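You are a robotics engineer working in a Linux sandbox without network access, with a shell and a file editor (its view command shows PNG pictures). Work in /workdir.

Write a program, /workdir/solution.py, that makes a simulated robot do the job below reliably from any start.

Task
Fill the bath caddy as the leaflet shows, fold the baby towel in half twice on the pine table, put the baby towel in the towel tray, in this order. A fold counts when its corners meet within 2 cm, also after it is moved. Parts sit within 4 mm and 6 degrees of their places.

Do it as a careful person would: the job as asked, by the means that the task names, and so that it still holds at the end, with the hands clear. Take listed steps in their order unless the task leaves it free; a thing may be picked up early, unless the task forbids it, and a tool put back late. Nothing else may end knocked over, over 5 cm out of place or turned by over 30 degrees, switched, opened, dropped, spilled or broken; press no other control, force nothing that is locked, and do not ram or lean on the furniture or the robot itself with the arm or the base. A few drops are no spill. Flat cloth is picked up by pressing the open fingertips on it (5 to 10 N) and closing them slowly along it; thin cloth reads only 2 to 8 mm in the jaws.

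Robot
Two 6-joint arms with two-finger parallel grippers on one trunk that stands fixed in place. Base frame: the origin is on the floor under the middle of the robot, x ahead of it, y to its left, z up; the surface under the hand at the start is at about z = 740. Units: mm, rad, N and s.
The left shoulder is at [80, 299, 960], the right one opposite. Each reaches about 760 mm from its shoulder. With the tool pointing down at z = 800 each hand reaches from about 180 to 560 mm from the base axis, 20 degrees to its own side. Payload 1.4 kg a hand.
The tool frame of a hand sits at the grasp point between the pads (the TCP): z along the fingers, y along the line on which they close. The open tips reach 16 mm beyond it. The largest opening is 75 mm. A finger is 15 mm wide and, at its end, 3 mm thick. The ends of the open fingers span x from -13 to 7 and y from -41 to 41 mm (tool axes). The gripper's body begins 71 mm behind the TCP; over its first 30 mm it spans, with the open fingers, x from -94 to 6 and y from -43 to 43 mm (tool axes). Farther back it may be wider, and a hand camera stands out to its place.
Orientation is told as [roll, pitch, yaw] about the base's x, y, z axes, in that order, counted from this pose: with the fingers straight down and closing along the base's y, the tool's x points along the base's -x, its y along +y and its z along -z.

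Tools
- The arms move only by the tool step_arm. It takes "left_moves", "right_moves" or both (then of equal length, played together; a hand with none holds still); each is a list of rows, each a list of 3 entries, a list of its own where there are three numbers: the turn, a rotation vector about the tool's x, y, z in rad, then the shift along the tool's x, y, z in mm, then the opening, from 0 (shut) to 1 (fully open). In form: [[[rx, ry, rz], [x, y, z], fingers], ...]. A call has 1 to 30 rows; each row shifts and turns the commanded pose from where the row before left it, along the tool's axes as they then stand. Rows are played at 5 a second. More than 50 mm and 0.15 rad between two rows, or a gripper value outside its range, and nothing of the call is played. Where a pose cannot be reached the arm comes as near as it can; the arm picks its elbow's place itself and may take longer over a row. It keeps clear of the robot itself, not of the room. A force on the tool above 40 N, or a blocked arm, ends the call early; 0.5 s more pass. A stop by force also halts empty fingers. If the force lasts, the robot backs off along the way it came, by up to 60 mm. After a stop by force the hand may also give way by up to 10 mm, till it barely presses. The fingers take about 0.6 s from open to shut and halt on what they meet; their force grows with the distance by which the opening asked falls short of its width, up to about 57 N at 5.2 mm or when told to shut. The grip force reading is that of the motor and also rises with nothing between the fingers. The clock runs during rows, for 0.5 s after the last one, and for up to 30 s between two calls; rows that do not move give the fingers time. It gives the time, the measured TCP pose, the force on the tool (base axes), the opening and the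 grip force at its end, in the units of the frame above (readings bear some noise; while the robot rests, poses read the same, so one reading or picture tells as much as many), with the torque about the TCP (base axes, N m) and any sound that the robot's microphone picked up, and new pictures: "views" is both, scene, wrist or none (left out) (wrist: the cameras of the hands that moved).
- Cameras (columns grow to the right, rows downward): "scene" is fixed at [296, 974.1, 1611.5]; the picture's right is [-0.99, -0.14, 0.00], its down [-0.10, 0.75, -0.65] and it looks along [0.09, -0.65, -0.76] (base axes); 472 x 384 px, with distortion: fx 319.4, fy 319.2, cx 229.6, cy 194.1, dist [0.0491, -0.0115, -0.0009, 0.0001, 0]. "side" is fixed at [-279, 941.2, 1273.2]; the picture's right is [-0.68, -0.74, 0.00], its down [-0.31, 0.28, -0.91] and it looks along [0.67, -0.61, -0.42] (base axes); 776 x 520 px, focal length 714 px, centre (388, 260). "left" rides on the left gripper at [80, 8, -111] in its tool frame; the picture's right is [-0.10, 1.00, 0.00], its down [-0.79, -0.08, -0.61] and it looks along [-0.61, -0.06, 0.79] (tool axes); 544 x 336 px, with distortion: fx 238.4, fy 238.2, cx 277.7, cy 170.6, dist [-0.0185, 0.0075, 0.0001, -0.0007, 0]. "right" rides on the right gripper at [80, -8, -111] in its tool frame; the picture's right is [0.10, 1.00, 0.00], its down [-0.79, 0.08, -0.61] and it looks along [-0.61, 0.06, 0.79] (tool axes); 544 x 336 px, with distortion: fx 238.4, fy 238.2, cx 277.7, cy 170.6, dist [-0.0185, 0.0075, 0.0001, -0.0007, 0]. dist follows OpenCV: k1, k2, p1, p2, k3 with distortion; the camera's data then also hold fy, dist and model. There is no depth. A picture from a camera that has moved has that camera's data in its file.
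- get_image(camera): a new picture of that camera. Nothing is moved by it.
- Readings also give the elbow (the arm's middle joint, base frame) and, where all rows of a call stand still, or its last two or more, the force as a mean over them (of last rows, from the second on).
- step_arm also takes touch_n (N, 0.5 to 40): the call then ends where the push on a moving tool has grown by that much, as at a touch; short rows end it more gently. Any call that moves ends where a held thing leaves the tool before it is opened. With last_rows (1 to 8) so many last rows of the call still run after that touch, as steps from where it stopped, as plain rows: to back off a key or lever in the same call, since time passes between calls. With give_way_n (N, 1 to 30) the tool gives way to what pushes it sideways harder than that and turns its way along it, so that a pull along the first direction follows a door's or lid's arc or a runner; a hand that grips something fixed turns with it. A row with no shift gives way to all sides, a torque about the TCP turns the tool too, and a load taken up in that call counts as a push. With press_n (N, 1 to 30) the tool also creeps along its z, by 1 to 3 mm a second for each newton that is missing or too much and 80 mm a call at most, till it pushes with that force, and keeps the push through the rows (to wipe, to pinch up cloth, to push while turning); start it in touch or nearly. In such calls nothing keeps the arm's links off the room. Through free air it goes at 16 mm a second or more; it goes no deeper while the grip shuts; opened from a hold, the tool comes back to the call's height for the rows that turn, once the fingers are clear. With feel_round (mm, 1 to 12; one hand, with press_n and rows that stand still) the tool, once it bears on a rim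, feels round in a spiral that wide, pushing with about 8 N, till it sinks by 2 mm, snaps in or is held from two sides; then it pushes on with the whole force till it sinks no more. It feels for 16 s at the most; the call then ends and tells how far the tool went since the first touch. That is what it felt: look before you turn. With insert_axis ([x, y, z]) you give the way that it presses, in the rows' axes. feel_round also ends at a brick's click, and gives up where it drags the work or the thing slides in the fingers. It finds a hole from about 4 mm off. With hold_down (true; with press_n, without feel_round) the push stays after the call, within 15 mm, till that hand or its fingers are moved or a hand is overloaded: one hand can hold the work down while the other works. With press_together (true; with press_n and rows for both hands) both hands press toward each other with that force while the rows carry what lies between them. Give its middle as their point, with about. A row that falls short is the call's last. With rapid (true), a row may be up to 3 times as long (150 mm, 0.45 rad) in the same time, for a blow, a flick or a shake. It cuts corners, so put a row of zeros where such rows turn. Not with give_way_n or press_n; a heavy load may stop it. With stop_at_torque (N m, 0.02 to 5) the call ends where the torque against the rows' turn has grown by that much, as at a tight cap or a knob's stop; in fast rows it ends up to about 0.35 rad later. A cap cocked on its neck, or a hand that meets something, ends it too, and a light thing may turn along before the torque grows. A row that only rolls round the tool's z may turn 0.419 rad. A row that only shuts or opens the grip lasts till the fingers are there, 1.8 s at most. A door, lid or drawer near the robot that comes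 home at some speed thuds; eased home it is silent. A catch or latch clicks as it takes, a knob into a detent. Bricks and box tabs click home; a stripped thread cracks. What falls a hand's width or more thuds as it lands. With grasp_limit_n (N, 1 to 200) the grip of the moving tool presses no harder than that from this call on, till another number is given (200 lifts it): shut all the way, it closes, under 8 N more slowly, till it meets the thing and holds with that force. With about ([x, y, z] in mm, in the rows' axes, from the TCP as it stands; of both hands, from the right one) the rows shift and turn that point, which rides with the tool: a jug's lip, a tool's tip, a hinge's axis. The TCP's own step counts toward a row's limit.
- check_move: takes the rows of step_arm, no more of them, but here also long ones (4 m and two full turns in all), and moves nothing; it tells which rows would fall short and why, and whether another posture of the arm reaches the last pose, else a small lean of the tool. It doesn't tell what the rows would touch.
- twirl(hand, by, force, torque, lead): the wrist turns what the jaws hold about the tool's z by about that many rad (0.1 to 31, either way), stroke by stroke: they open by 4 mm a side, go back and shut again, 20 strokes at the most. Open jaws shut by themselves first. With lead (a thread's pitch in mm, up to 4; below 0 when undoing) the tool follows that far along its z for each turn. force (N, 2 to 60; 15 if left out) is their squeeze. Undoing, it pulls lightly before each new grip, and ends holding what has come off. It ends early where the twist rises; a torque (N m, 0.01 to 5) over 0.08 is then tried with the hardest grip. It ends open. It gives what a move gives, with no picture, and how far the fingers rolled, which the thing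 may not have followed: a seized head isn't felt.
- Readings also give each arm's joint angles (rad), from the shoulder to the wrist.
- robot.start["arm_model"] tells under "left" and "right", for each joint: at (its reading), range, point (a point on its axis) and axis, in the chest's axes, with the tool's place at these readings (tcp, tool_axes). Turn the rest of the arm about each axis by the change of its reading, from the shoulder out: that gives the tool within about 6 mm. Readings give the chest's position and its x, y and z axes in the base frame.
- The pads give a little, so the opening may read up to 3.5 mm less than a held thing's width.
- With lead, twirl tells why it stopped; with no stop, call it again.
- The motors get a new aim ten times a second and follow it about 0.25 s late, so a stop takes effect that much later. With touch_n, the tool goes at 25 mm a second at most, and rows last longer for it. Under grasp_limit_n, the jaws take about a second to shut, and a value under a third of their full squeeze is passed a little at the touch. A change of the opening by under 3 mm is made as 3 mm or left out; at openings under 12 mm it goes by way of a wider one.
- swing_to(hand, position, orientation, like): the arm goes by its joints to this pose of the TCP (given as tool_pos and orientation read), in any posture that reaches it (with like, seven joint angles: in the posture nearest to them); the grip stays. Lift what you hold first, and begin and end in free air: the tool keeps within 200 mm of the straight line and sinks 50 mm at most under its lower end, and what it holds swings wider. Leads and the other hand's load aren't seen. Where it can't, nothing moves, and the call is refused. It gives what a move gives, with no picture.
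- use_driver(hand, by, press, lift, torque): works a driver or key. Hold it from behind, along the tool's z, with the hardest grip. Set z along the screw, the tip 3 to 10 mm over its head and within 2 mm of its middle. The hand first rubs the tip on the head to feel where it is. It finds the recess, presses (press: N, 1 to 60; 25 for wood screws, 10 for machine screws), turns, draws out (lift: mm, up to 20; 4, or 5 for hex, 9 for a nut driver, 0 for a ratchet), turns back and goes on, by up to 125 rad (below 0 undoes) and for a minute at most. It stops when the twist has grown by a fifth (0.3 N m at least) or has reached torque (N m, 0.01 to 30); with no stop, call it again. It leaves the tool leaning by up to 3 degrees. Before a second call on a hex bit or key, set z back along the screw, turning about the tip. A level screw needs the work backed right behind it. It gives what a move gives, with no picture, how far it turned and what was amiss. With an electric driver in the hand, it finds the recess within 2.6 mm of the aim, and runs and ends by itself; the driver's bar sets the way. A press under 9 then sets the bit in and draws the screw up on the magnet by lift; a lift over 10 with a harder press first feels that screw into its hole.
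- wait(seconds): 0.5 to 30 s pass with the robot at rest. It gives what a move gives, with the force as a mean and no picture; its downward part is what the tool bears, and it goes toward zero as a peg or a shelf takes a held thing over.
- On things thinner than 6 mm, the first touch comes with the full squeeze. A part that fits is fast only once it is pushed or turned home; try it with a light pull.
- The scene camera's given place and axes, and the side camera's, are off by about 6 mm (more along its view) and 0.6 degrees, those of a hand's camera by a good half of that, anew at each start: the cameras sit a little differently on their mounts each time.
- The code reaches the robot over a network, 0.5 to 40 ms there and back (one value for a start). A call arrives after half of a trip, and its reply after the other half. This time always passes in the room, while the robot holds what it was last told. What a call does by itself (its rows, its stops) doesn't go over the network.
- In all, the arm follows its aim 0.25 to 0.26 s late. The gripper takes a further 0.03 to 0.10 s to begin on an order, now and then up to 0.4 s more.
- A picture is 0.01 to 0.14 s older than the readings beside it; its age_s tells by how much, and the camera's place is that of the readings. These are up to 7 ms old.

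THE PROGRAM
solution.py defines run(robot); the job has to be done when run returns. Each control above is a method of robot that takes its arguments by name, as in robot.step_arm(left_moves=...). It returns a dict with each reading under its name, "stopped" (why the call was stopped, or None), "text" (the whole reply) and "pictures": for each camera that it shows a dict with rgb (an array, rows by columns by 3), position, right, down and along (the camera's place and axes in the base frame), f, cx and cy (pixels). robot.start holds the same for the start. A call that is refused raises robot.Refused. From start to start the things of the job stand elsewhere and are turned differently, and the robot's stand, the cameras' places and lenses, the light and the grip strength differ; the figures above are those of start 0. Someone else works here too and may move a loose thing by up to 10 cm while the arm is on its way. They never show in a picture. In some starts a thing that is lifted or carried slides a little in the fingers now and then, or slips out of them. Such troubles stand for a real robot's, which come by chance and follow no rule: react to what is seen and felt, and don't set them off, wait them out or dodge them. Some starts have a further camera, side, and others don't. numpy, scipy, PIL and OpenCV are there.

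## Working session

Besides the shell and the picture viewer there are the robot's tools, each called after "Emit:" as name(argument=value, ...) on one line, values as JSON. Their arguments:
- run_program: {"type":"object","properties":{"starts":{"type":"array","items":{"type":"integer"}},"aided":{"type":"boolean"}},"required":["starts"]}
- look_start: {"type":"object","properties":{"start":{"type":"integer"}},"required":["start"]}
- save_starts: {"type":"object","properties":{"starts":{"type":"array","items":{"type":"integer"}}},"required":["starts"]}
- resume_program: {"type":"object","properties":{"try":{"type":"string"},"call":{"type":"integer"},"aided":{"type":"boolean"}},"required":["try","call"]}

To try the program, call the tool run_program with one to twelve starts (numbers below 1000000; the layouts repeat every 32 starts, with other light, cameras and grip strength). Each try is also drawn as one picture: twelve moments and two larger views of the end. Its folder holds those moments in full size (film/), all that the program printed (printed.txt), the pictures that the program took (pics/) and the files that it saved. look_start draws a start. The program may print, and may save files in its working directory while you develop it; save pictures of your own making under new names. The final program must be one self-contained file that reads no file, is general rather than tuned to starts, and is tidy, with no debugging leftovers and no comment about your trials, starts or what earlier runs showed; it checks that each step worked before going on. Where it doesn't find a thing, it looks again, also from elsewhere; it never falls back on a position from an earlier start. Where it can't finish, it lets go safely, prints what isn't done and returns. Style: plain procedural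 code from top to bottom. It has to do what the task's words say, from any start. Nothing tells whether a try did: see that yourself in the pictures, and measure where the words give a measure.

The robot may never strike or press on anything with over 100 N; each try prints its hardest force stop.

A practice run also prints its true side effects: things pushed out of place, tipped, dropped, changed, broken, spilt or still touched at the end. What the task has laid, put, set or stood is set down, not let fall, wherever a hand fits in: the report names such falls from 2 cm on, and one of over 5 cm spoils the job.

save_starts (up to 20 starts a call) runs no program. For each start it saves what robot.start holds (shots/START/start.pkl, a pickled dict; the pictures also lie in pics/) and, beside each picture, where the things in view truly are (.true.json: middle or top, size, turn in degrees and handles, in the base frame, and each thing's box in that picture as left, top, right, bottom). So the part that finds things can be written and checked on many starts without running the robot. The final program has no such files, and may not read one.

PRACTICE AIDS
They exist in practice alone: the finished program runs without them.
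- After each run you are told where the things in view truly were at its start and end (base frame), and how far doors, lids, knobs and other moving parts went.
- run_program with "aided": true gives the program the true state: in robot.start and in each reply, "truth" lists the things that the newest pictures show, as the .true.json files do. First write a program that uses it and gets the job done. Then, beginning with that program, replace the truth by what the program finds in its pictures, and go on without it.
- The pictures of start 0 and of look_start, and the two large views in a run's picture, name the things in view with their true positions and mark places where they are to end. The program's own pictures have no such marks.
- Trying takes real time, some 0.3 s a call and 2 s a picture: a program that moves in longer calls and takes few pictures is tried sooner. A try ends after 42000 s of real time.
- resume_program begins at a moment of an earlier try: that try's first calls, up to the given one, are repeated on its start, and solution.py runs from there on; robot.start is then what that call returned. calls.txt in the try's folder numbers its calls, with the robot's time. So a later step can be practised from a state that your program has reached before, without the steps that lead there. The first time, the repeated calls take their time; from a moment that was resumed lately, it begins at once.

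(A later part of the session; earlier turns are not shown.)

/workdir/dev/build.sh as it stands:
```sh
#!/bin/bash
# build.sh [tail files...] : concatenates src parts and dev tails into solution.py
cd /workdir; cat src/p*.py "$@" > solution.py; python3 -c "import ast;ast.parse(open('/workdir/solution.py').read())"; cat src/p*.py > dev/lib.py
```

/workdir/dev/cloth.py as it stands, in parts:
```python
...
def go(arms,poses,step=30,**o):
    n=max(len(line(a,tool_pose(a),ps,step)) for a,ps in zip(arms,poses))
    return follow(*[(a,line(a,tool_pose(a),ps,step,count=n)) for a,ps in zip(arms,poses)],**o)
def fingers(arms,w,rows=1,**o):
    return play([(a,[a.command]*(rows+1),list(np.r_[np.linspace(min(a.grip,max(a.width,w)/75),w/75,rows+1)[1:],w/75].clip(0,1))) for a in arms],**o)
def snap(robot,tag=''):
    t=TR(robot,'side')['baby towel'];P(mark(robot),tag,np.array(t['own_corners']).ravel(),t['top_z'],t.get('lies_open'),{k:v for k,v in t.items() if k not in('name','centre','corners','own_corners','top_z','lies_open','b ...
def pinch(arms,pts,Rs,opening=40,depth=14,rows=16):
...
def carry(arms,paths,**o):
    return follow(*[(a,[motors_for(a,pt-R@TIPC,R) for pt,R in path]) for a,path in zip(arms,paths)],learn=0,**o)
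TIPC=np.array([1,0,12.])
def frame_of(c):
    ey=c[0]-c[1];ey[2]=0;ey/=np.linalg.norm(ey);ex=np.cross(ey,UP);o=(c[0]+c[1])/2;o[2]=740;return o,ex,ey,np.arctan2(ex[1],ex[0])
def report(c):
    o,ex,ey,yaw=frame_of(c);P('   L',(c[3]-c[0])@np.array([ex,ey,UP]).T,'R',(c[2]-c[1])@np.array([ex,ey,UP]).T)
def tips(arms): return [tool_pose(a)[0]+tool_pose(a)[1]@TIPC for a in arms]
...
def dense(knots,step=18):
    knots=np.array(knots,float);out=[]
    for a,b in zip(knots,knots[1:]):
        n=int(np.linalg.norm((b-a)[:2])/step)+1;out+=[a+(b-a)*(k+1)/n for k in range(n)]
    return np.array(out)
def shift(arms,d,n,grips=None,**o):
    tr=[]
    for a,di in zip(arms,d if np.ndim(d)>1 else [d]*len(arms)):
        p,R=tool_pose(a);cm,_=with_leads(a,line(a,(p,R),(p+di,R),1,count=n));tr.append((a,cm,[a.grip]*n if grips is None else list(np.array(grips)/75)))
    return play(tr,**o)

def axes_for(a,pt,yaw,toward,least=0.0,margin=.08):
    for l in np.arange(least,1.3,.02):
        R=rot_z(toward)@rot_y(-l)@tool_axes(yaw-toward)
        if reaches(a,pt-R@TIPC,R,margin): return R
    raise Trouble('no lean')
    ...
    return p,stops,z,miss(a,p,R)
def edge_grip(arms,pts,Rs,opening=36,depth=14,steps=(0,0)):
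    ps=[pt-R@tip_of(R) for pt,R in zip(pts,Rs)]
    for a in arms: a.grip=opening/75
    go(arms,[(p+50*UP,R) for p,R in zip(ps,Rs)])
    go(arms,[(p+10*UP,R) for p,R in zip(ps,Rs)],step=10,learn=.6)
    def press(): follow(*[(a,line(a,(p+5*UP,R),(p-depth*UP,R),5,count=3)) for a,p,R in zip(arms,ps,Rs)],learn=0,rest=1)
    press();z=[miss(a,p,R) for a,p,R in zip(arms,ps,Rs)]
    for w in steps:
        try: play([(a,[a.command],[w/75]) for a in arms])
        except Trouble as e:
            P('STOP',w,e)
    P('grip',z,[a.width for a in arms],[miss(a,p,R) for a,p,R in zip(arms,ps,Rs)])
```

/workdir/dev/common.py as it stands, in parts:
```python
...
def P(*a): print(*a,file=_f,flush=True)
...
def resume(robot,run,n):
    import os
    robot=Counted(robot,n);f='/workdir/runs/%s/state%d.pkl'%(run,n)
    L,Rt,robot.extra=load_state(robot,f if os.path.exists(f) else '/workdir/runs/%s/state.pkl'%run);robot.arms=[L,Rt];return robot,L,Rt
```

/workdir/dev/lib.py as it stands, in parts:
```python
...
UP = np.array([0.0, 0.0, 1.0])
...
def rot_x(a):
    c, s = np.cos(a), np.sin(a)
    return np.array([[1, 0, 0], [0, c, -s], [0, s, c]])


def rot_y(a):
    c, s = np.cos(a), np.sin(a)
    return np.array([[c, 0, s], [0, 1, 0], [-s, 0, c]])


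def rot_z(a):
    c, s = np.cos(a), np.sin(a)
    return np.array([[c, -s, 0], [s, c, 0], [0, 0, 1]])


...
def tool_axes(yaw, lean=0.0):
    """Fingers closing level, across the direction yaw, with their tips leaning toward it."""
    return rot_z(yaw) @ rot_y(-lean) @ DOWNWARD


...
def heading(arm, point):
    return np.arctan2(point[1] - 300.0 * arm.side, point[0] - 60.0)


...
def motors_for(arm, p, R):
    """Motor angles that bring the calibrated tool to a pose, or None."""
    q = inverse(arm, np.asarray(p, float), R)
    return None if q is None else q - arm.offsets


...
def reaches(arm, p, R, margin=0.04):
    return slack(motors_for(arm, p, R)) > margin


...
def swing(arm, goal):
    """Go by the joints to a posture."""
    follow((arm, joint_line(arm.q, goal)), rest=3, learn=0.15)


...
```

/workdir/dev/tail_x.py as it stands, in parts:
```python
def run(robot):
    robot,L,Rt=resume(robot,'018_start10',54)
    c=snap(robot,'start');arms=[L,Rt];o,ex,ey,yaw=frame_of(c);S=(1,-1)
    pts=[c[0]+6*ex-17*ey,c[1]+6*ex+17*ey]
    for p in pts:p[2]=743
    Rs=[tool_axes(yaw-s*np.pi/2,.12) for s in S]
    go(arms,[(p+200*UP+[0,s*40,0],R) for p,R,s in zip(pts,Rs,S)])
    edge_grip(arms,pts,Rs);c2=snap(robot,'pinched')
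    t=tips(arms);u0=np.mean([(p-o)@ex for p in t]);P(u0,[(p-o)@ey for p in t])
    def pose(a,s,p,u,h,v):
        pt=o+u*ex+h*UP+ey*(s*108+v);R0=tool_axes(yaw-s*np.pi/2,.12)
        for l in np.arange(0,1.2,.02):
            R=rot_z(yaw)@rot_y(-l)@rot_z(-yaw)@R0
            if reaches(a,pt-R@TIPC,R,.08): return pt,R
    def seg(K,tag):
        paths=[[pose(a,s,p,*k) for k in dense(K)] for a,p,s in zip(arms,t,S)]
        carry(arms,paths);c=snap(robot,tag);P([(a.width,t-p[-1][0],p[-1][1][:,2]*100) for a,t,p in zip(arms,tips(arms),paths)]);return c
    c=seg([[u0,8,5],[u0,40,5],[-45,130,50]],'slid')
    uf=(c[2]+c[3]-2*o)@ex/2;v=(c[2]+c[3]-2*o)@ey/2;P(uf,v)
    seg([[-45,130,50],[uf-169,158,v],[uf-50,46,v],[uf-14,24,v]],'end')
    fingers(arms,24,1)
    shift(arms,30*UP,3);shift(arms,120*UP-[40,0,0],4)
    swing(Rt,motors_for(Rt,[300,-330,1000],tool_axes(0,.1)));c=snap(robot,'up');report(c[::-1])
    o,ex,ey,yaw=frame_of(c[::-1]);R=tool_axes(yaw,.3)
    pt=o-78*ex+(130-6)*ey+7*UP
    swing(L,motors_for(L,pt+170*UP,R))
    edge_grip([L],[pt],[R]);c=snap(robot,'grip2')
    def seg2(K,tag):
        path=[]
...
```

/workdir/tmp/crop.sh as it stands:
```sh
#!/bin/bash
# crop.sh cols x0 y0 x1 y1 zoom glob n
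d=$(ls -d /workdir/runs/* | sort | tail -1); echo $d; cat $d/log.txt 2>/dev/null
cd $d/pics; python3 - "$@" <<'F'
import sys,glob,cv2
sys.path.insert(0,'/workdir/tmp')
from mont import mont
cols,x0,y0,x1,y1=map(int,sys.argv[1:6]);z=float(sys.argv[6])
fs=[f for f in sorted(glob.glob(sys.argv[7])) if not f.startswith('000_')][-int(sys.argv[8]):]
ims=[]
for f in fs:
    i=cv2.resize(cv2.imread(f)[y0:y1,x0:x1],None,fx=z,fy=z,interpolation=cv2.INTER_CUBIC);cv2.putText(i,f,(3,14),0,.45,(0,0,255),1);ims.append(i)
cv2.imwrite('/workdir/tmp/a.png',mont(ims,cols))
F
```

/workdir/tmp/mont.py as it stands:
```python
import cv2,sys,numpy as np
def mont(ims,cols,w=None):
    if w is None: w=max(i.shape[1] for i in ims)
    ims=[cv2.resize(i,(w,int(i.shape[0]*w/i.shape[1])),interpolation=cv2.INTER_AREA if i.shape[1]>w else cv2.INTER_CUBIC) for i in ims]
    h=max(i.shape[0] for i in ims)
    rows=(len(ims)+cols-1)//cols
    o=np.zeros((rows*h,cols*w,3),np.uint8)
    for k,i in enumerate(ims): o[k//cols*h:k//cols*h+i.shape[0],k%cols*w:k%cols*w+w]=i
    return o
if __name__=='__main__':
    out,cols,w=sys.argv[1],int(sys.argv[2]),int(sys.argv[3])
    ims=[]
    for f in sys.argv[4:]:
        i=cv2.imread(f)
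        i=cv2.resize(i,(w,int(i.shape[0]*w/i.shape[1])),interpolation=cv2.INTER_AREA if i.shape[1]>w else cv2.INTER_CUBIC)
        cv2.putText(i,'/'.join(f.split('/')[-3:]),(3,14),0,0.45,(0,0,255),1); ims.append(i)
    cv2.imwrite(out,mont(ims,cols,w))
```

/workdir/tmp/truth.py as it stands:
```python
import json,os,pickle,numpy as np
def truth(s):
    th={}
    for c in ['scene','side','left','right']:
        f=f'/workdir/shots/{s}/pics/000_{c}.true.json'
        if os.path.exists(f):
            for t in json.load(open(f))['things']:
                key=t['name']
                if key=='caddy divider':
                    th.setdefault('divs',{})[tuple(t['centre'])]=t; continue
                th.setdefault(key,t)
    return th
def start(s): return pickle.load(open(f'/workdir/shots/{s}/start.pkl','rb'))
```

Emit:
resume_program(try="018_start10", call=54, aided=true)

```text
start 10: the program crashed; ended at 105 s after 14 calls; force stops 0; side effects: none; picture: runs/033_start10/film.png
truly, at the start (base frame, mm): bath caddy middle [509.0, 408.0, 760.0], turned -90.0 degrees; bath foam bottle middle [640.0, 632.0, 802.0], turned 59.0 degrees; shampoo bottle middle [447.0, 669.0, 799.0], turned 23.0 degrees; body milk bottle middle [631.0, 406.0, 794.0], turned -1.0 degrees; massage oil bottle middle [287.0, 553.0, 789.0], turned -96.0 degrees; caddy divider middle [318.0, 673.0, 769.0], turned -83.0 degrees; caddy divider middle [325.0, 622.0, 769.0], turned -83.0 degrees; baby soap middle [361.0, 499.0, 752.0], turned -90.0 degrees; cream jar middle [613.0, 723.0, 763.0], turned -1.0 degrees; little duck middle [292.0, 465.0, 764.0], turned 53.0 degrees; baby hairbrush middle [305.0, 357.0, 805.0], turned -74.0 degrees; bath thermometer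 middle [363.0, 377.0, 797.0], turned -74.0 degrees; baby towel middle [440.0, 95.0, 745.0], its own corners [[278.0, 233.0, 743.0], [266.0, -26.0, 743.0], [602.0, -21.0, 743.0], [616.0, 205.0, 743.0]], 96% lying open; pine table top [645.0, 250.0, 740.0], turned -90.0 degrees; towel tray top [416.0, -143.0, 744.0], turned -85.0 degrees; brush block middle [334.0, 368.0, 756.0], turned -74.0 degrees
truly, at the end (base frame, mm): bath caddy middle [509.0, 408.0, 760.0], turned -90.0 degrees; bath foam bottle middle [640.0, 632.0, 802.0], turned 59.0 degrees; shampoo bottle middle [447.0, 669.0, 799.0], turned 23.0 degrees; body milk bottle middle [631.0, 406.0, 794.0], turned -1.0 degrees; massage oil bottle middle [287.0, 553.0, 789.0], turned -96.0 degrees; caddy divider middle [318.0, 673.0, 769.0], turned -83.0 degrees; caddy divider middle [325.0, 622.0, 769.0], turned -83.0 degrees; baby soap middle [361.0, 499.0, 752.0], turned -90.0 degrees; cream jar middle [613.0, 723.0, 763.0], turned -1.0 degrees; little duck middle [292.0, 465.0, 764.0], turned 53.0 degrees; baby hairbrush middle [305.0, 357.0, 805.0], turned -74.0 degrees; bath thermometer middle [363.0, 377.0, 797.0], turned -74.0 degrees; baby towel middle [422.0, 112.0, 747.0], its own corners [[503.0, 230.0, 750.0], [490.0, -12.0, 778.0], [497.0, -17.0, 743.0], [503.0, 242.0, 743.0]], 50% lying open; pine table top [645.0, 250.0, 740.0], turned -90.0 degrees; towel tray top [416.0, -143.0, 744.0], turned -85.0 degrees; towel tray middle [416.0, -143.0, 754.0], turned -85.0 degrees
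Traceback (most recent call last):
  File "solution.py", line 709, in run
    shift(arms,30*UP,3);shift(arms,120*UP-[40,0,0],4)
                        ~~~~~^^^^^^^^^^^^^^^^^^^^^^^^
  File "solution.py", line 656, in shift
    p,R=tool_pose(a);cm,_=with_leads(a,line(a,(p,R),(p+di,R),1,count=n));tr.append((a,cm,[a.grip]*n if grips is None else list(np.array(grips)/75)))
                                       ~~~~^^^^^^^^^^^^^^^^^^^^^^^^^^^^
  File "solution.py", line 258, in line
    raise Trouble("a pose is out of reach")
<run_path>.Trouble: a pose is out of reach
```

```bash
cd /workdir && tmp/crop.sh 3 220 190 530 400 1.5 '*side.png' 6
```

```text
/workdir/runs/033_start10
55 start [278. 233. 743. 266. -26. 743. 602. -21. 743. 616. 205. 743.] 770.0 0.96 {}
grip [array([ 2.1, -1.1, -0.3]), array([-1.3,  0.2,  2.1])] [5.3, 2.4] [array([-8.3, -1.4, -1.3]), array([ -9.4, -10. ,   0.3])]
62 pinched [291. 231. 744. 279. -14. 742. 586. -53. 743. 612. 205. 743.] 753.0 0.96 {}
14.975817961368382 [np.float64(109.23683590770695), np.float64(-96.35484725701453)]
64 slid [236. 279. 866. 221.  32. 861. 477. -18. 743. 513. 238. 743.] 872.0 0.81 {}
[(2.4, array([ 0.5, -3. ,  1.3]), array([ -0.6, -12. , -99.3])), (2.4, array([ 1.8,  3.6, -1.7]), array([  0.6,  12. , -99.3]))]
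222.46019666456553 16.81400903897733
66 end [487. 233. 761. 476. -12. 758. 498. -18. 743. 503. 242. 743.] 769.0 0.5 {}
[(2.4, array([ 0.2, -3.1,  2.1]), array([ -0.6, -12. , -99.3])), (2.4, array([ 3.3,  4.5, -1.3]), array([  0.6,  12. , -99.3]))]
```

View /workdir/tmp/a.png

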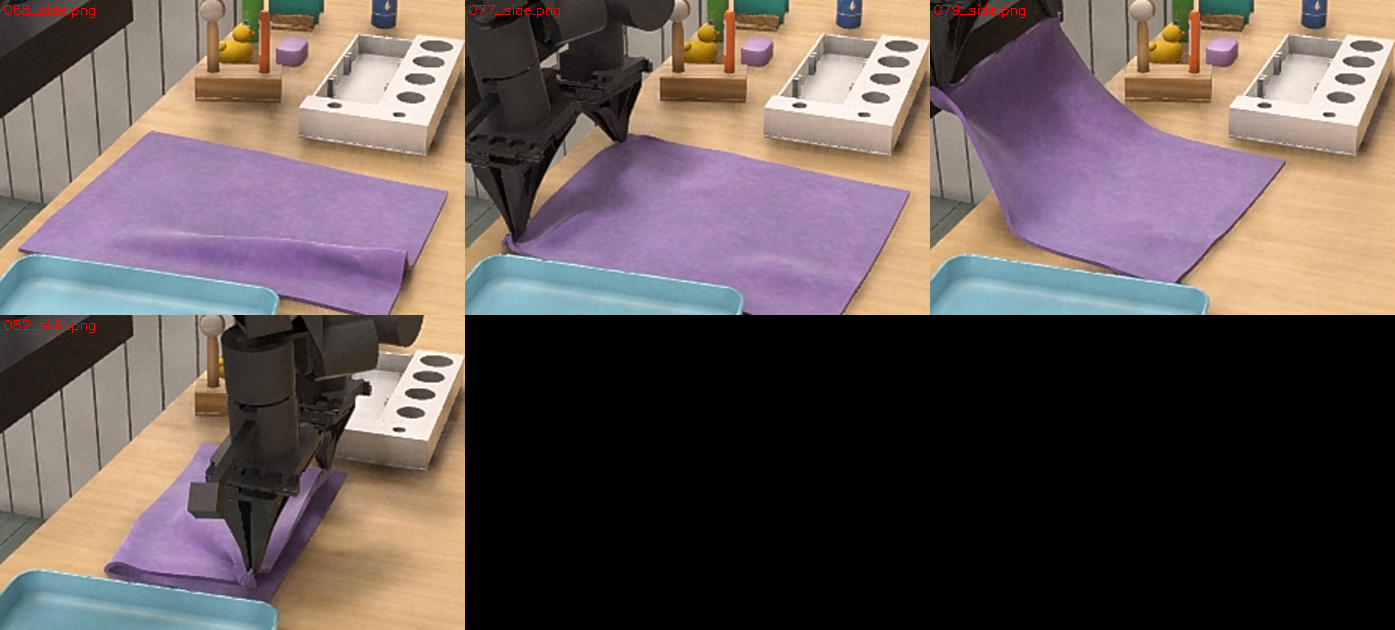

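```bash
cd /workdir && cp dev/tail_x.py tmp/x_fold2.py && python3 - <<'E'
s=open('dev/tail_x.py').read()
a=s.index("    c=snap(robot,'start')");b=s.index("    fingers(arms,24,1)")
s=s[:a].replace("'018_start10',54","'033_start10',66")+"    arms=[L,Rt]\n"+s[b:].replace("shift(arms,120*UP-[40,0,0],4)","snap(robot);shift(arms,[100*UP-[70,0,0],100*UP-[70,50,0]],4)")
open('dev/tail_x.py','w').write(s)
E
dev/build.sh dev/common.py dev/cloth.py dev/tail_x.py
```

```text
(no output)
```

Emit:
resume_program(try="033_start10", call=66, aided=true)

```text
start 10: the program ran to its end; ended at 131 s after 22 calls; force stops 0; side effects: none; picture: runs/034_start10/film.png
truly, at the start (base frame, mm): bath caddy middle [509.0, 408.0, 760.0], turned -90.0 degrees; bath foam bottle middle [640.0, 632.0, 802.0], turned 59.0 degrees; shampoo bottle middle [447.0, 669.0, 799.0], turned 23.0 degrees; body milk bottle middle [631.0, 406.0, 794.0], turned -1.0 degrees; massage oil bottle middle [287.0, 553.0, 789.0], turned -96.0 degrees; caddy divider middle [318.0, 673.0, 769.0], turned -83.0 degrees; caddy divider middle [325.0, 622.0, 769.0], turned -83.0 degrees; baby soap middle [361.0, 499.0, 752.0], turned -90.0 degrees; cream jar middle [613.0, 723.0, 763.0], turned -1.0 degrees; little duck middle [292.0, 465.0, 764.0], turned 53.0 degrees; baby hairbrush middle [305.0, 357.0, 805.0], turned -74.0 degrees; bath thermometer middle [363.0, 377.0, 797.0], turned -74.0 degrees; baby towel middle [440.0, 95.0, 745.0], its own corners [[278.0, 233.0, 743.0], [266.0, -26.0, 743.0], [602.0, -21.0, 743.0], [616.0, 205.0, 743.0]], 96% lying open; pine table top [645.0, 250.0, 740.0], turned -90.0 degrees; towel tray top [416.0, -143.0, 744.0], turned -85.0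 degrees; brush block middle [334.0, 368.0, 756.0], turned -74.0 degrees
truly, at the end (base frame, mm): bath caddy middle [509.0, 408.0, 760.0], turned -90.0 degrees; bath foam bottle middle [640.0, 632.0, 802.0], turned 59.0 degrees; shampoo bottle middle [447.0, 669.0, 799.0], turned 23.0 degrees; body milk bottle middle [631.0, 406.0, 794.0], turned -1.0 degrees; massage oil bottle middle [287.0, 553.0, 789.0], turned -96.0 degrees; caddy divider middle [318.0, 673.0, 769.0], turned -83.0 degrees; caddy divider middle [325.0, 622.0, 769.0], turned -83.0 degrees; baby soap middle [361.0, 499.0, 752.0], turned -90.0 degrees; cream jar middle [613.0, 723.0, 763.0], turned -1.0 degrees; little duck middle [292.0, 465.0, 764.0], turned 53.0 degrees; baby hairbrush middle [305.0, 357.0, 805.0], turned -74.0 degrees; bath thermometer middle [363.0, 377.0, 797.0], turned -74.0 degrees; baby towel middle [428.0, 75.0, 752.0], its own corners [[483.0, -9.0, 772.0], [495.0, -5.0, 774.0], [497.0, -14.0, 743.0], [522.0, 194.0, 762.0]], 35% lying open; pine table top [645.0, 250.0, 740.0], turned -90.0 degrees; towel tray top [416.0, -143.0, 744.0], turned -85.0 degrees; towel tray middle [416.0, -143.0, 754.0], turned -85.0 degrees
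```

```bash
cd /workdir && tmp/crop.sh 3 250 220 500 400 2 '*side.png' 7
```

```text
/workdir/runs/034_start10
69  [503. 230. 750. 490. -12. 779. 497. -17. 743. 503. 242. 743.] 779.0 0.5 {}
72 up [503. 230. 750. 490. -12. 779. 497. -17. 743. 503. 242. 743.] 779.0 0.5 {}
   L [  0.3 -12.    7. ] R [-7.1  4.8 36. ]
grip [array([-1.4,  1.6,  0.9])] [2.9] [array([-7.7,  7.5,  0.1])]
79 grip2 [506. 233. 750. 492.  -2. 781. 497. -14. 743. 503. 245. 743.] 781.0 0.5 {}
81 top [483.  86. 860. 492.  -2. 782. 497. -14. 743. 503. 245. 743.] 870.0 0.43 {}
2.7 [-0.1 -1.4  2.1] [ 29.5  -0.7 -95.5]
83 end [483. -10. 771. 494.  -8. 771. 497. -14. 743. 523. 193. 761.] 781.0 0.35 {}
2.7 [-0.3  1.4  0.2] [ 29.5  -0.7 -95.5]
85 open [483.  -9. 772. 495.  -5. 774. 497. -14. 743. 522. 194. 762.] 776.0 0.35 {}
88 up [483.  -9. 772. 495.  -5. 774. 497. -14. 743. 522. 194. 762.] 776.0 0.35 {}
[[-14.1   4.7  29. ]
 [ -2.2   9.   31. ]
 [  0.    0.    0. ]
 [ 20.2 208.5  19. ]]
```

View /workdir/tmp/a.png

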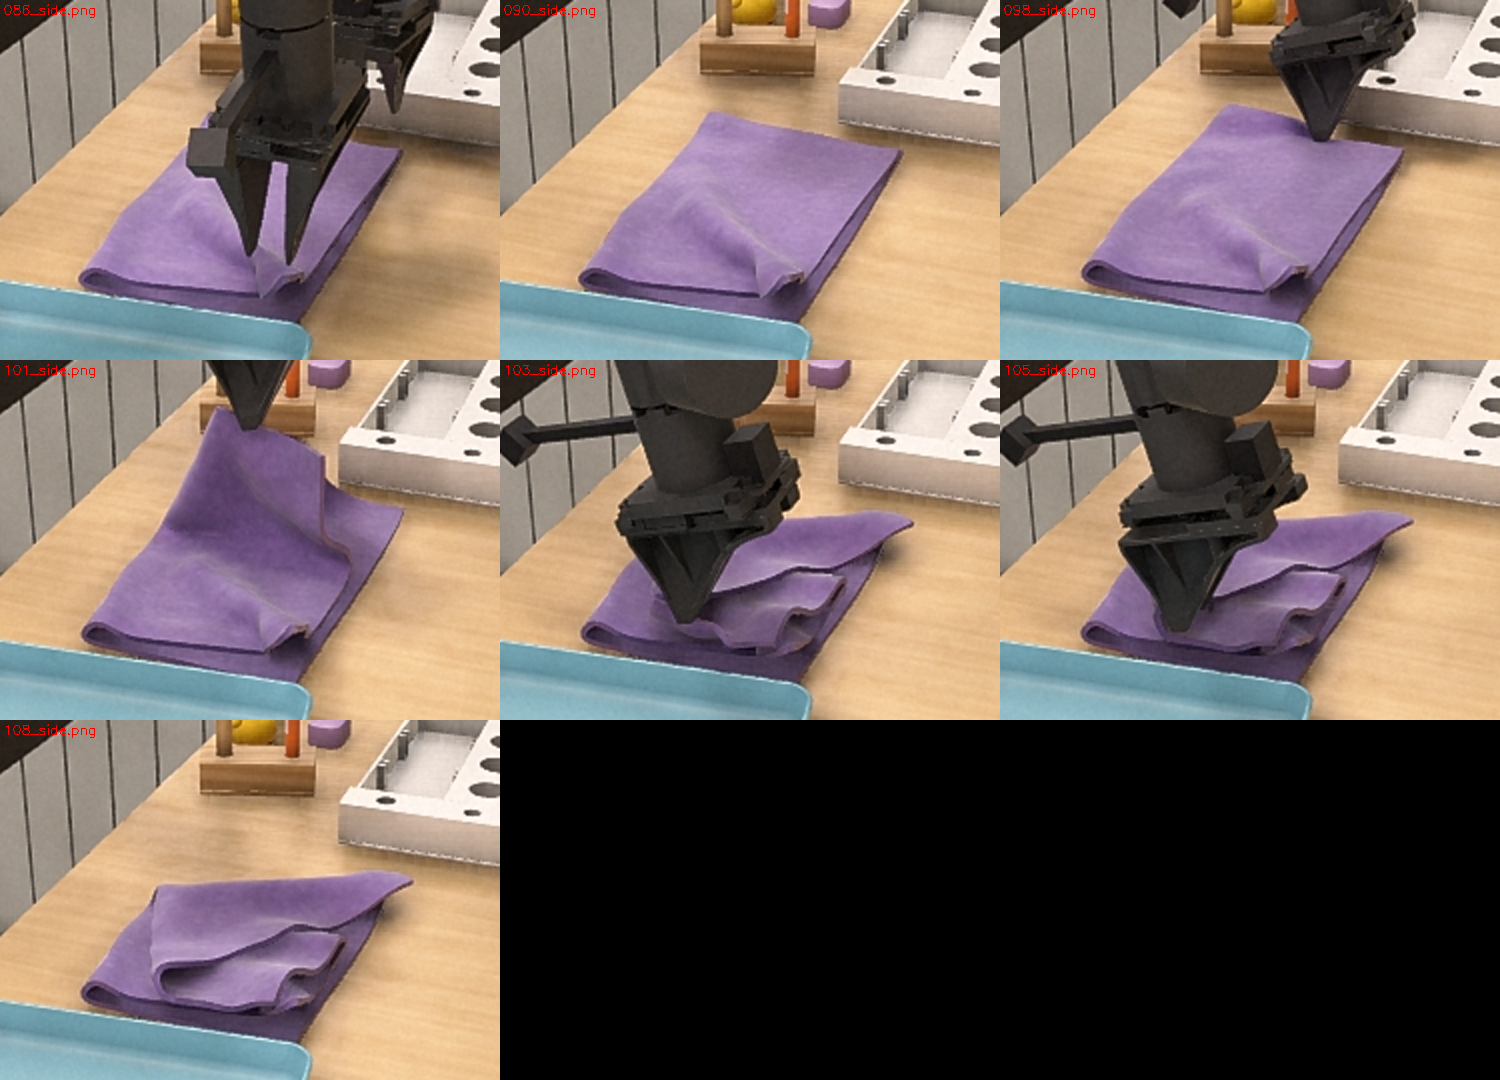

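```bash
cd /workdir/tmp && cat > t9.py <<'E'
from truth import *
import cv2
from mont import mont
ims=[]
for s in range(32):
    t=truth(s);im=np.full((330,290,3),255,np.uint8)
    f=lambda p:np.int32(np.c_[(np.array(p)[:,0]-100)/2.5,(350+60-np.array(p)[:,1])/2.5+5])
    def box(c,sz,yaw,col):
        a=np.radians(yaw);R=np.array([[np.cos(a),-np.sin(a)],[np.sin(a),np.cos(a)]]);p=np.array([[-1,-1],[1,-1],[1,1],[-1,1]])*np.array(sz[:2])/2@R.T+c[:2];cv2.polylines(im,[f(p)],True,col,1,cv2.LINE_AA);return R
    tb=t['pine table'];box(tb['top'],tb['size'],tb['yaw'],(0,140,200));box([40,0],[240,870],0,(0,0,0))
    tr=t['towel tray'];box(tr['top'],tr['size'],tr['yaw'],(255,150,0))
    cd=t['bath caddy'];R=box(cd['centre'],cd['size'],cd['yaw'],(90,90,90))
    for h,r in(((116,-35),12),((116,37),7),((-101,40),20),((67,40),15)):cv2.circle(im,f([R@h+cd['centre'][:2]])[0].tolist(),int(r/2.5),(0,0,255),1)
    if 'brush block' in t:b=t['brush block'];box(b['centre'],b['size'],b['yaw'],(0,100,150))
    cv2.polylines(im,[f(t['baby towel']['own_corners'])],True,(200,0,160),1,cv2.LINE_AA)
    for y in(300,-300):cv2.circle(im,f([[60,y]])[0].tolist(),int(474/2.5),(0,200,0),1)
    cv2.putText(im,str(s),(250,20),0,.6,(0,0,0),1);ims.append(im)
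cv2.imwrite('a.png',mont(ims,7))
E
python3 t9.py
```

```text
(no output)
```

View /workdir/tmp/a.png

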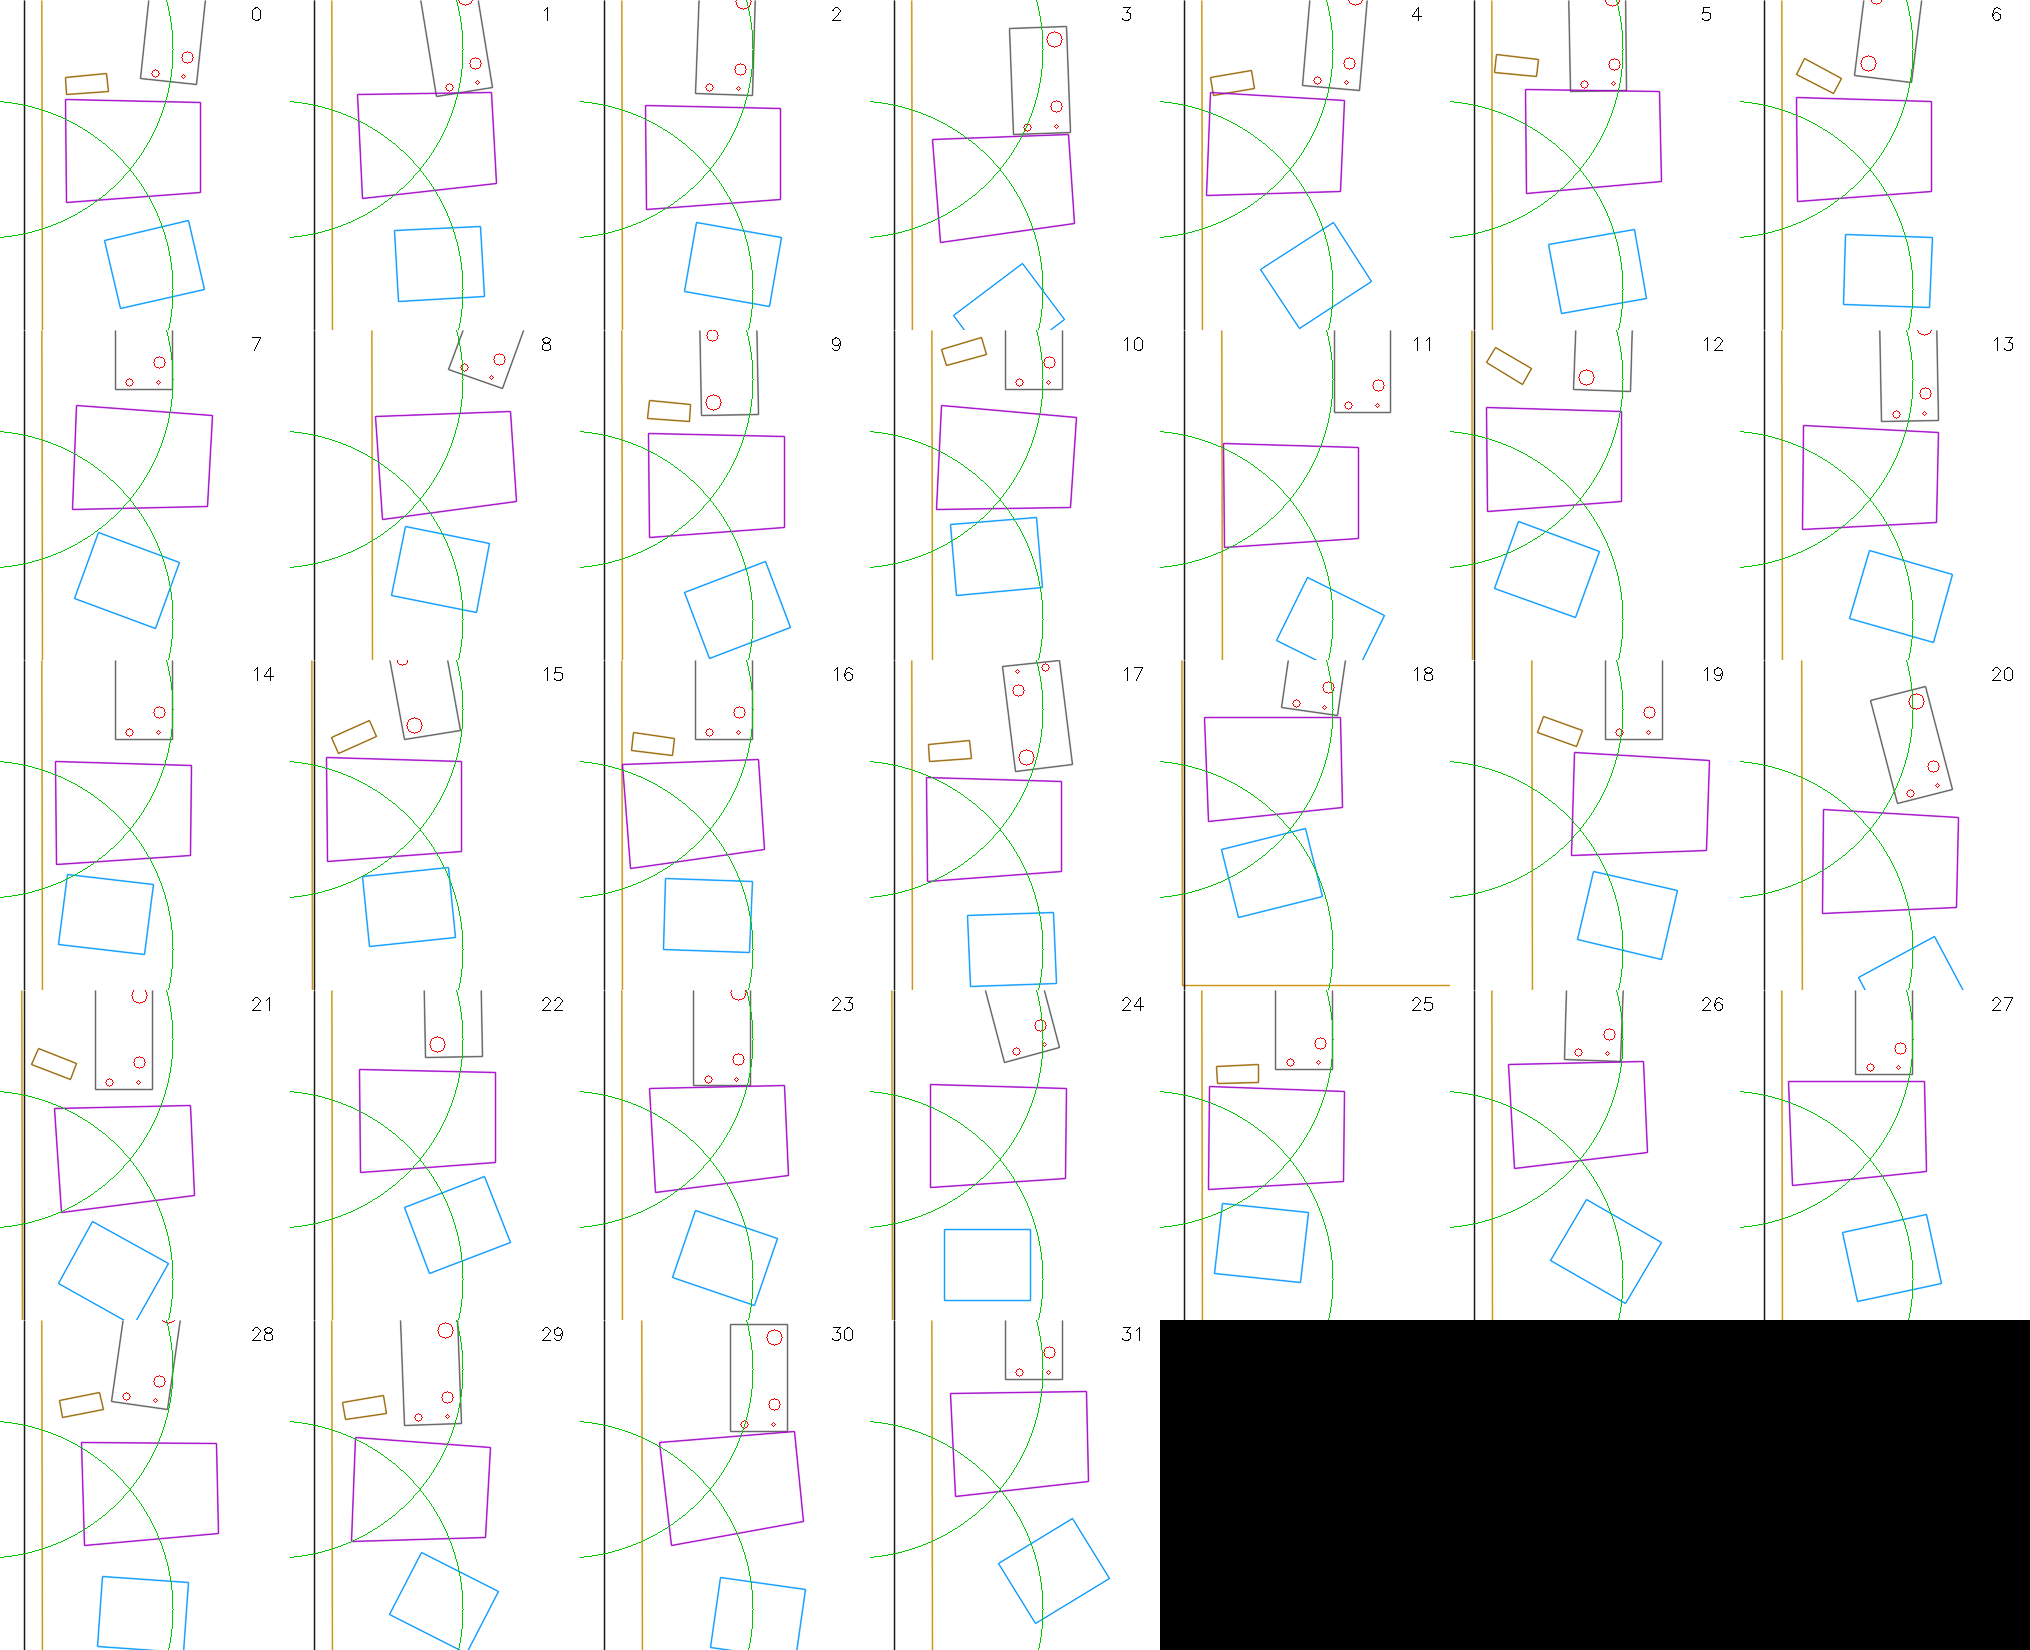

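```bash
cd /workdir
python3 - <<'E'
s=open('/workdir/dev/cloth.py').read()
s=s.replace("(p-depth*UP,R),5,count=3)) for a,p,R in zip(arms,ps,Rs)],learn=0,rest=1)","(p-depth*(UP+.3*rot_z(heading(a,p))[:,0]),R),5,count=3)) for a,p,R in zip(arms,ps,Rs)],learn=0,rest=1)").replace("opening=36,depth=14,steps=(0,0)","opening=36,depth=9,steps=(0,0)")
s+='''
def fold1(robot,L,Rt,side=25,far=452):
    c=snap(robot,'start');arms=[L,Rt];o,ex,ey,yaw=frame_of(c);S=(1,-1)
    pts=[c[0]+6*ex-19*ey,c[1]+6*ex+19*ey]
    for p in pts:p[2]=743
    def ax(s,yaw,scoop): return rot_z(yaw)@rot_y(-scoop)@tool_axes(-s*np.pi/2,.06)
    Rs=[ax(s,yaw,.1) for s in S]
    go(arms,[(p+200*UP+[0,s*40,0],R) for p,R,s in zip(pts,Rs,S)])
    edge_grip(arms,pts,Rs);c2=snap(robot,'pinched')
    def seg(K,tag):
        paths=[[],[]]
        for u,h,v,y in dense(K):
            for a,s,path in zip(arms,S,paths):
                pt=np.array([u,0,740+h])+[0,v,0]+rot_z(y)[:,1]*s*109
                for l in np.arange(0,1.2,.02):
                    R=ax(s,y,l)
                    if reaches(a,pt-R@TIPC,R,.08): break
                path.append((pt,R))
        carry(arms,paths);c=snap(robot,tag);P([(a.width,t-p[-1][0],p[-1][1][:,2]*100) for a,t,p in zip(arms,tips(arms),paths)]);return c
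    m=np.mean(tips(arms),0);v=o[1]+side
    c=seg([[m[0],8,m[1],yaw],[m[0]-5,20,v,0],[215,25,v,0],[215,150,v,0]],'slid')
    o,ex,ey,y=frame_of(c[::-1])
    f=lambda u,h:[(o+u*ex)[0],h,(o+u*ex)[1],y]
    seg([[215,150,v,0],f(-169,158),f(-50,46),f(-12,24)],'end')
    fingers(arms,24,1);shift(arms,30*UP,3);shift(arms,[100*UP-[70,0,0],100*UP-[70,50,0]],4)
    swing(L,motors_for(L,[300,330,1000],tool_axes(0,.1)));c=snap(robot,'up');report(c[::-1]);return c
def fold2(robot,A,inset=60,tilt=.3,inner=24,peak=122,slide=90):
    c=snap(robot,'start2');o,ex,ey,yaw=frame_of(c[::-1])
    R=rot_z(yaw)@rot_x(tilt)@tool_axes(0,0)
    pt=o-inset*ex+(-130+inner-18)*ey+4*UP
    swing(A,motors_for(A,pt+170*UP,R))
    edge_grip([A],[pt],[R]);c=snap(robot,'grip2')
    def seg2(K,tag):
        path=[]
        for v,h in dense(K):
            p=o-inset*ex+v*ey+h*UP;path.append((p,axes_for(A,p,yaw,heading(A,p),0.05)))
        carry([A],[path]);c=snap(robot,tag);P(A.width,tips([A])[0]-path[-1][0],path[-1][1][:,2]*100);return c
    c=seg2([[-122,12],[-122,40],[-slide-15,peak-5]],'slid2')
    vf=((c[0]+c[3])/2-o)@ey;P(vf)
    seg2([[-slide-15,peak-5],[vf-130,peak]],'top2')
    seg2([[vf-130,peak],[vf-45,50],[vf-12,34]],'end2')
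    fingers([A],26,1);shift([A],30*UP,3);shift([A],120*UP+[-40,-150,0],4);c=snap(robot,'up');P((c-c[3])@np.array([ex,ey,UP]).T)
'''
open('/workdir/dev/cloth.py','w').write(s)
E
cat > dev/tail_x.py <<'E'
def run(robot):
    robot,L,Rt=resume(robot,'018_start10',54)
    fold1(robot,L,Rt);fold2(robot,Rt)
E
dev/build.sh dev/common.py dev/cloth.py dev/tail_x.py
```

```text
(no output)
```

Emit:
resume_program(try="018_start10", call=54, aided=true)

```text
start 10: the program ran to its end; ended at 132 s after 35 calls; force stops 0; side effects: none; picture: runs/035_start10/film.png
truly, at the start (base frame, mm): bath caddy middle [509.0, 408.0, 760.0], turned -90.0 degrees; bath foam bottle middle [640.0, 632.0, 802.0], turned 59.0 degrees; shampoo bottle middle [447.0, 669.0, 799.0], turned 23.0 degrees; body milk bottle middle [631.0, 406.0, 794.0], turned -1.0 degrees; massage oil bottle middle [287.0, 553.0, 789.0], turned -96.0 degrees; caddy divider middle [318.0, 673.0, 769.0], turned -83.0 degrees; caddy divider middle [325.0, 622.0, 769.0], turned -83.0 degrees; baby soap middle [361.0, 499.0, 752.0], turned -90.0 degrees; cream jar middle [613.0, 723.0, 763.0], turned -1.0 degrees; little duck middle [292.0, 465.0, 764.0], turned 53.0 degrees; baby hairbrush middle [305.0, 357.0, 805.0], turned -74.0 degrees; bath thermometer middle [363.0, 377.0, 797.0], turned -74.0 degrees; baby towel middle [440.0, 95.0, 745.0], its own corners [[278.0, 233.0, 743.0], [266.0, -26.0, 743.0], [602.0, -21.0, 743.0], [616.0, 205.0, 743.0]], 96% lying open; pine table top [645.0, 250.0, 740.0], turned -90.0 degrees; towel tray top [416.0, -143.0, 744.0], turned -85.0 degrees; brush block middle [334.0, 368.0, 756.0], turned -74.0 degrees
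truly, at the end (base frame, mm): bath caddy middle [509.0, 408.0, 760.0], turned -90.0 degrees; bath foam bottle middle [640.0, 632.0, 802.0], turned 59.0 degrees; shampoo bottle middle [447.0, 669.0, 799.0], turned 23.0 degrees; body milk bottle middle [631.0, 406.0, 794.0], turned -1.0 degrees; massage oil bottle middle [287.0, 553.0, 789.0], turned -96.0 degrees; caddy divider middle [318.0, 673.0, 769.0], turned -83.0 degrees; caddy divider middle [325.0, 622.0, 769.0], turned -83.0 degrees; baby soap middle [361.0, 499.0, 752.0], turned -90.0 degrees; cream jar middle [613.0, 723.0, 763.0], turned -1.0 degrees; little duck middle [292.0, 465.0, 764.0], turned 53.0 degrees; baby hairbrush middle [305.0, 357.0, 805.0], turned -74.0 degrees; bath thermometer middle [363.0, 377.0, 797.0], turned -74.0 degrees; baby towel middle [400.0, 144.0, 755.0], its own corners [[475.0, 199.0, 749.0], [476.0, 222.0, 749.0], [467.0, 203.0, 765.0], [471.0, 205.0, 743.0]], 27% lying open; pine table top [645.0, 250.0, 740.0], turned -90.0 degrees; towel tray top [416.0, -144.0, 744.0], turned -85.0 degrees; brush block middle [334.0, 368.0, 756.0], turned -74.0 degrees
```

```bash
cd /workdir && tmp/crop.sh 3 200 210 490 400 1.6 '*side.png' 9
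```

```text
/workdir/runs/035_start10
55 start [278. 233. 743. 266. -26. 743. 602. -21. 743. 616. 205. 743.] 770.0 0.96 {}
grip [array([ 3.7, -1.6, -0.7]), array([-0.1,  2.1,  1.8])] [2.6, 2.7] [array([-7.4, -5.3, -2.2]), array([-1.7, -0.8,  0.3])]
62 pinched [293. 238. 742. 272. -16. 742. 583. -48. 743. 602. 210. 743.] 755.0 0.95 {}
64 slid [219. 261. 882. 218.   7. 884. 462. -21. 743. 469. 237. 743.] 897.0 0.75 {}
[(2.6, array([ 4.1,  0.6, -0.3]), array([  0. ,  -6. , -99.8])), (2.6, array([7. , 1.9, 0.1]), array([  0. ,   6. , -99.8]))]
66 end [458. 237. 759. 449. -13. 760. 474. -21. 743. 467. 239. 743.] 772.0 0.51 {}
[(2.6, array([ 0.6, -3.2,  1.9]), array([ -0.2,  -6. , -99.8])), (2.6, array([ 1.6,  2. , -0.6]), array([  0.2,   6. , -99.8]))]
71 up [471. 232. 750. 476. -18. 758. 474. -21. 743. 466. 239. 743.] 758.0 0.51 {}
   L [ 4.8 -7.2  7. ] R [ 2.1  2.9 15. ]
72 start2 [471. 232. 750. 476. -18. 758. 474. -21. 743. 466. 239. 743.] 758.0 0.51 {}
grip [array([-2.3, -5.4, -1.1])] [3.1] [array([-1.4, -7. , -2.7])]
79 grip2 [472. 230. 750. 473. -13. 763. 467. -21. 743. 467. 237. 743.] 766.0 0.5 {}
81 slid2 [475. 200. 750. 472.  16. 859. 464. -12. 839. 470. 207. 743.] 866.0 0.42 {}
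3.1 [-0.2  2.9 -4.8] [  3.8   3.2 -99.9]
94.37841132127633
83 top2 [476. 197. 750. 465.  72. 868. 458.  52. 852. 471. 204. 743.] 869.0 0.35 {}
3.1 [-4.6 -1.8 -5.4] [ 11.6  12.3 -98.6]
85 end2 [476. 199. 750. 470. 198. 797. 456. 176. 795. 471. 205. 743.] 797.0 0.25 {}
3.1 [5.4 2.9 4.6] [ 23.1  32.5 -91.7]
89 up [475. 199. 749. 476. 222. 749. 467. 203. 765. 471. 205. 743.] 784.0 0.27 {}
[[ 3.8 -6.1  6. ]
 [ 5.5 16.8  6. ]
 [-4.1 -1.9 22. ]
 [ 0.   0.   0. ]]
```

View /workdir/tmp/a.png

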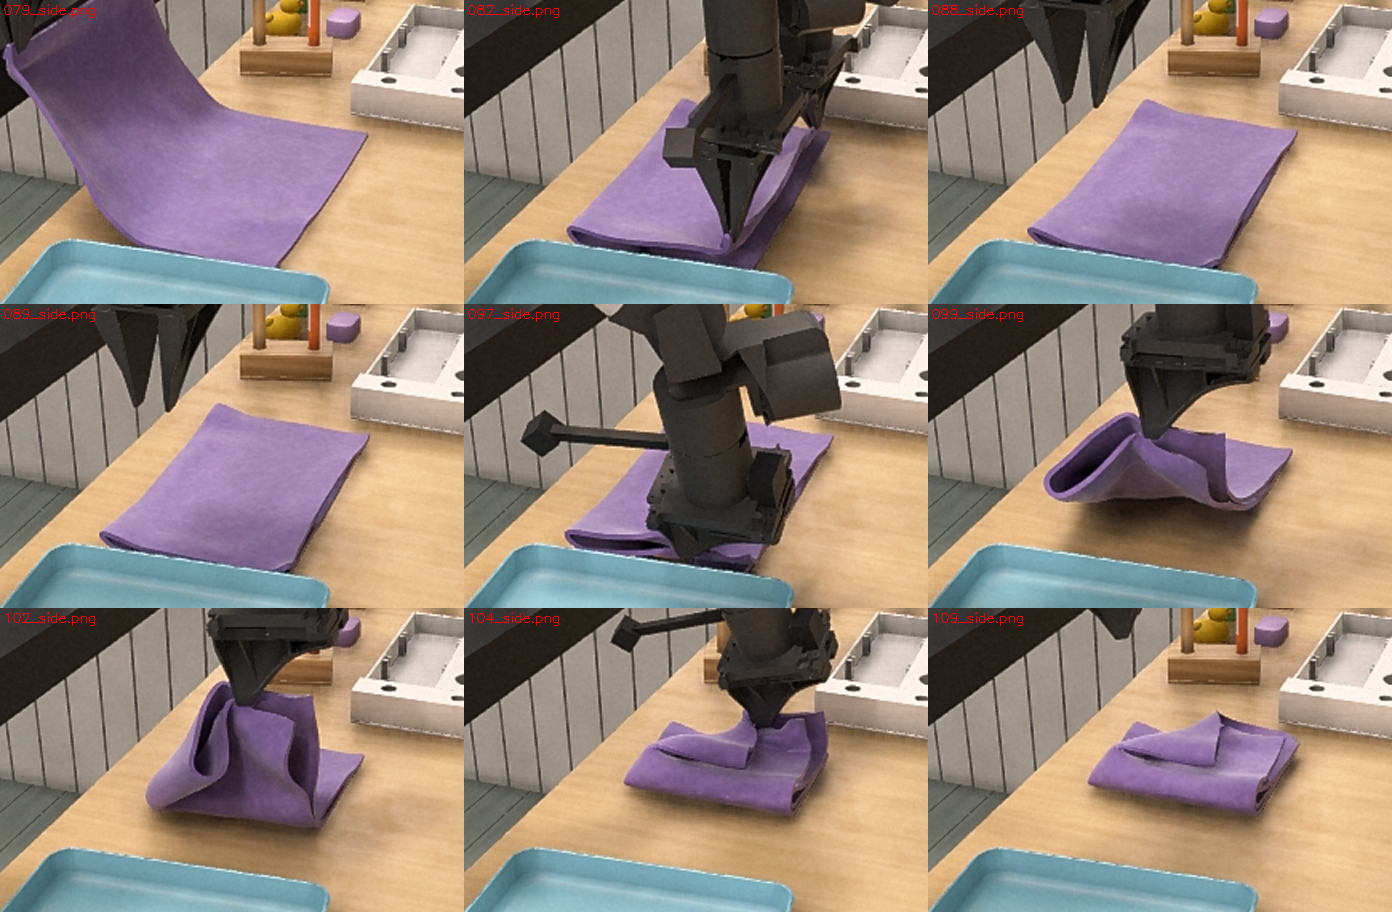

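```bash
cd /workdir
python3 - <<'E'
s=open('/workdir/dev/cloth.py').read()
s+='''
def fold2b(robot,A,K,inset=82,tilt=.3,inner=26,snaps=()):
    c=snap(robot,'start2');o,ex,ey,yaw=frame_of(c[::-1])
    R=rot_z(yaw)@rot_x(tilt)@tool_axes(0,0)
    pt=o-inset*ex+(-130+inner-18)*ey+4*UP
    swing(A,motors_for(A,pt+170*UP,R))
    edge_grip([A],[pt],[R]);c=snap(robot,'grip2')
    lay2(robot,A,(o,ex,ey,yaw),K,inset)
def lay2(robot,A,F,K,inset):
    o,ex,ey,yaw=F
    for k in range(len(K)-1):
        path=[]
        for v,h,roll in dense(K[k:k+2]):
            p=o-inset*ex+v*ey+h*UP
            for l in np.arange(0,1.3,.02):
                hd=heading(A,p);R=rot_z(hd)@rot_y(-l)@rot_z(yaw-hd)@rot_x(roll)@tool_axes(0,0)
                if reaches(A,p-R@TIPC,R,.08): break
            path.append((p,R))
        carry([A],[path]);c=snap(robot,'k%d'%k);P(A.width,tips([A])[0]-path[-1][0],path[-1][1][:,2]*100)
    fingers([A],26,1);shift([A],30*UP,3);shift([A],120*UP+[-40,-150,0],4);c=snap(robot,'up');P((c-c[3])@np.array([ex,ey,UP]).T)
'''
open('/workdir/dev/cloth.py','w').write(s)
E
cat > dev/tail_x.py <<'E'
def run(robot):
    robot,L,Rt=resume(robot,'035_start10',71)
    fold2b(robot,Rt,[[-120,12,.3],[-65,65,0],[0,122,0],[65,72,0],[112,36,0]])
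E
dev/build.sh dev/common.py dev/cloth.py dev/tail_x.py
```

```text
(no output)
```

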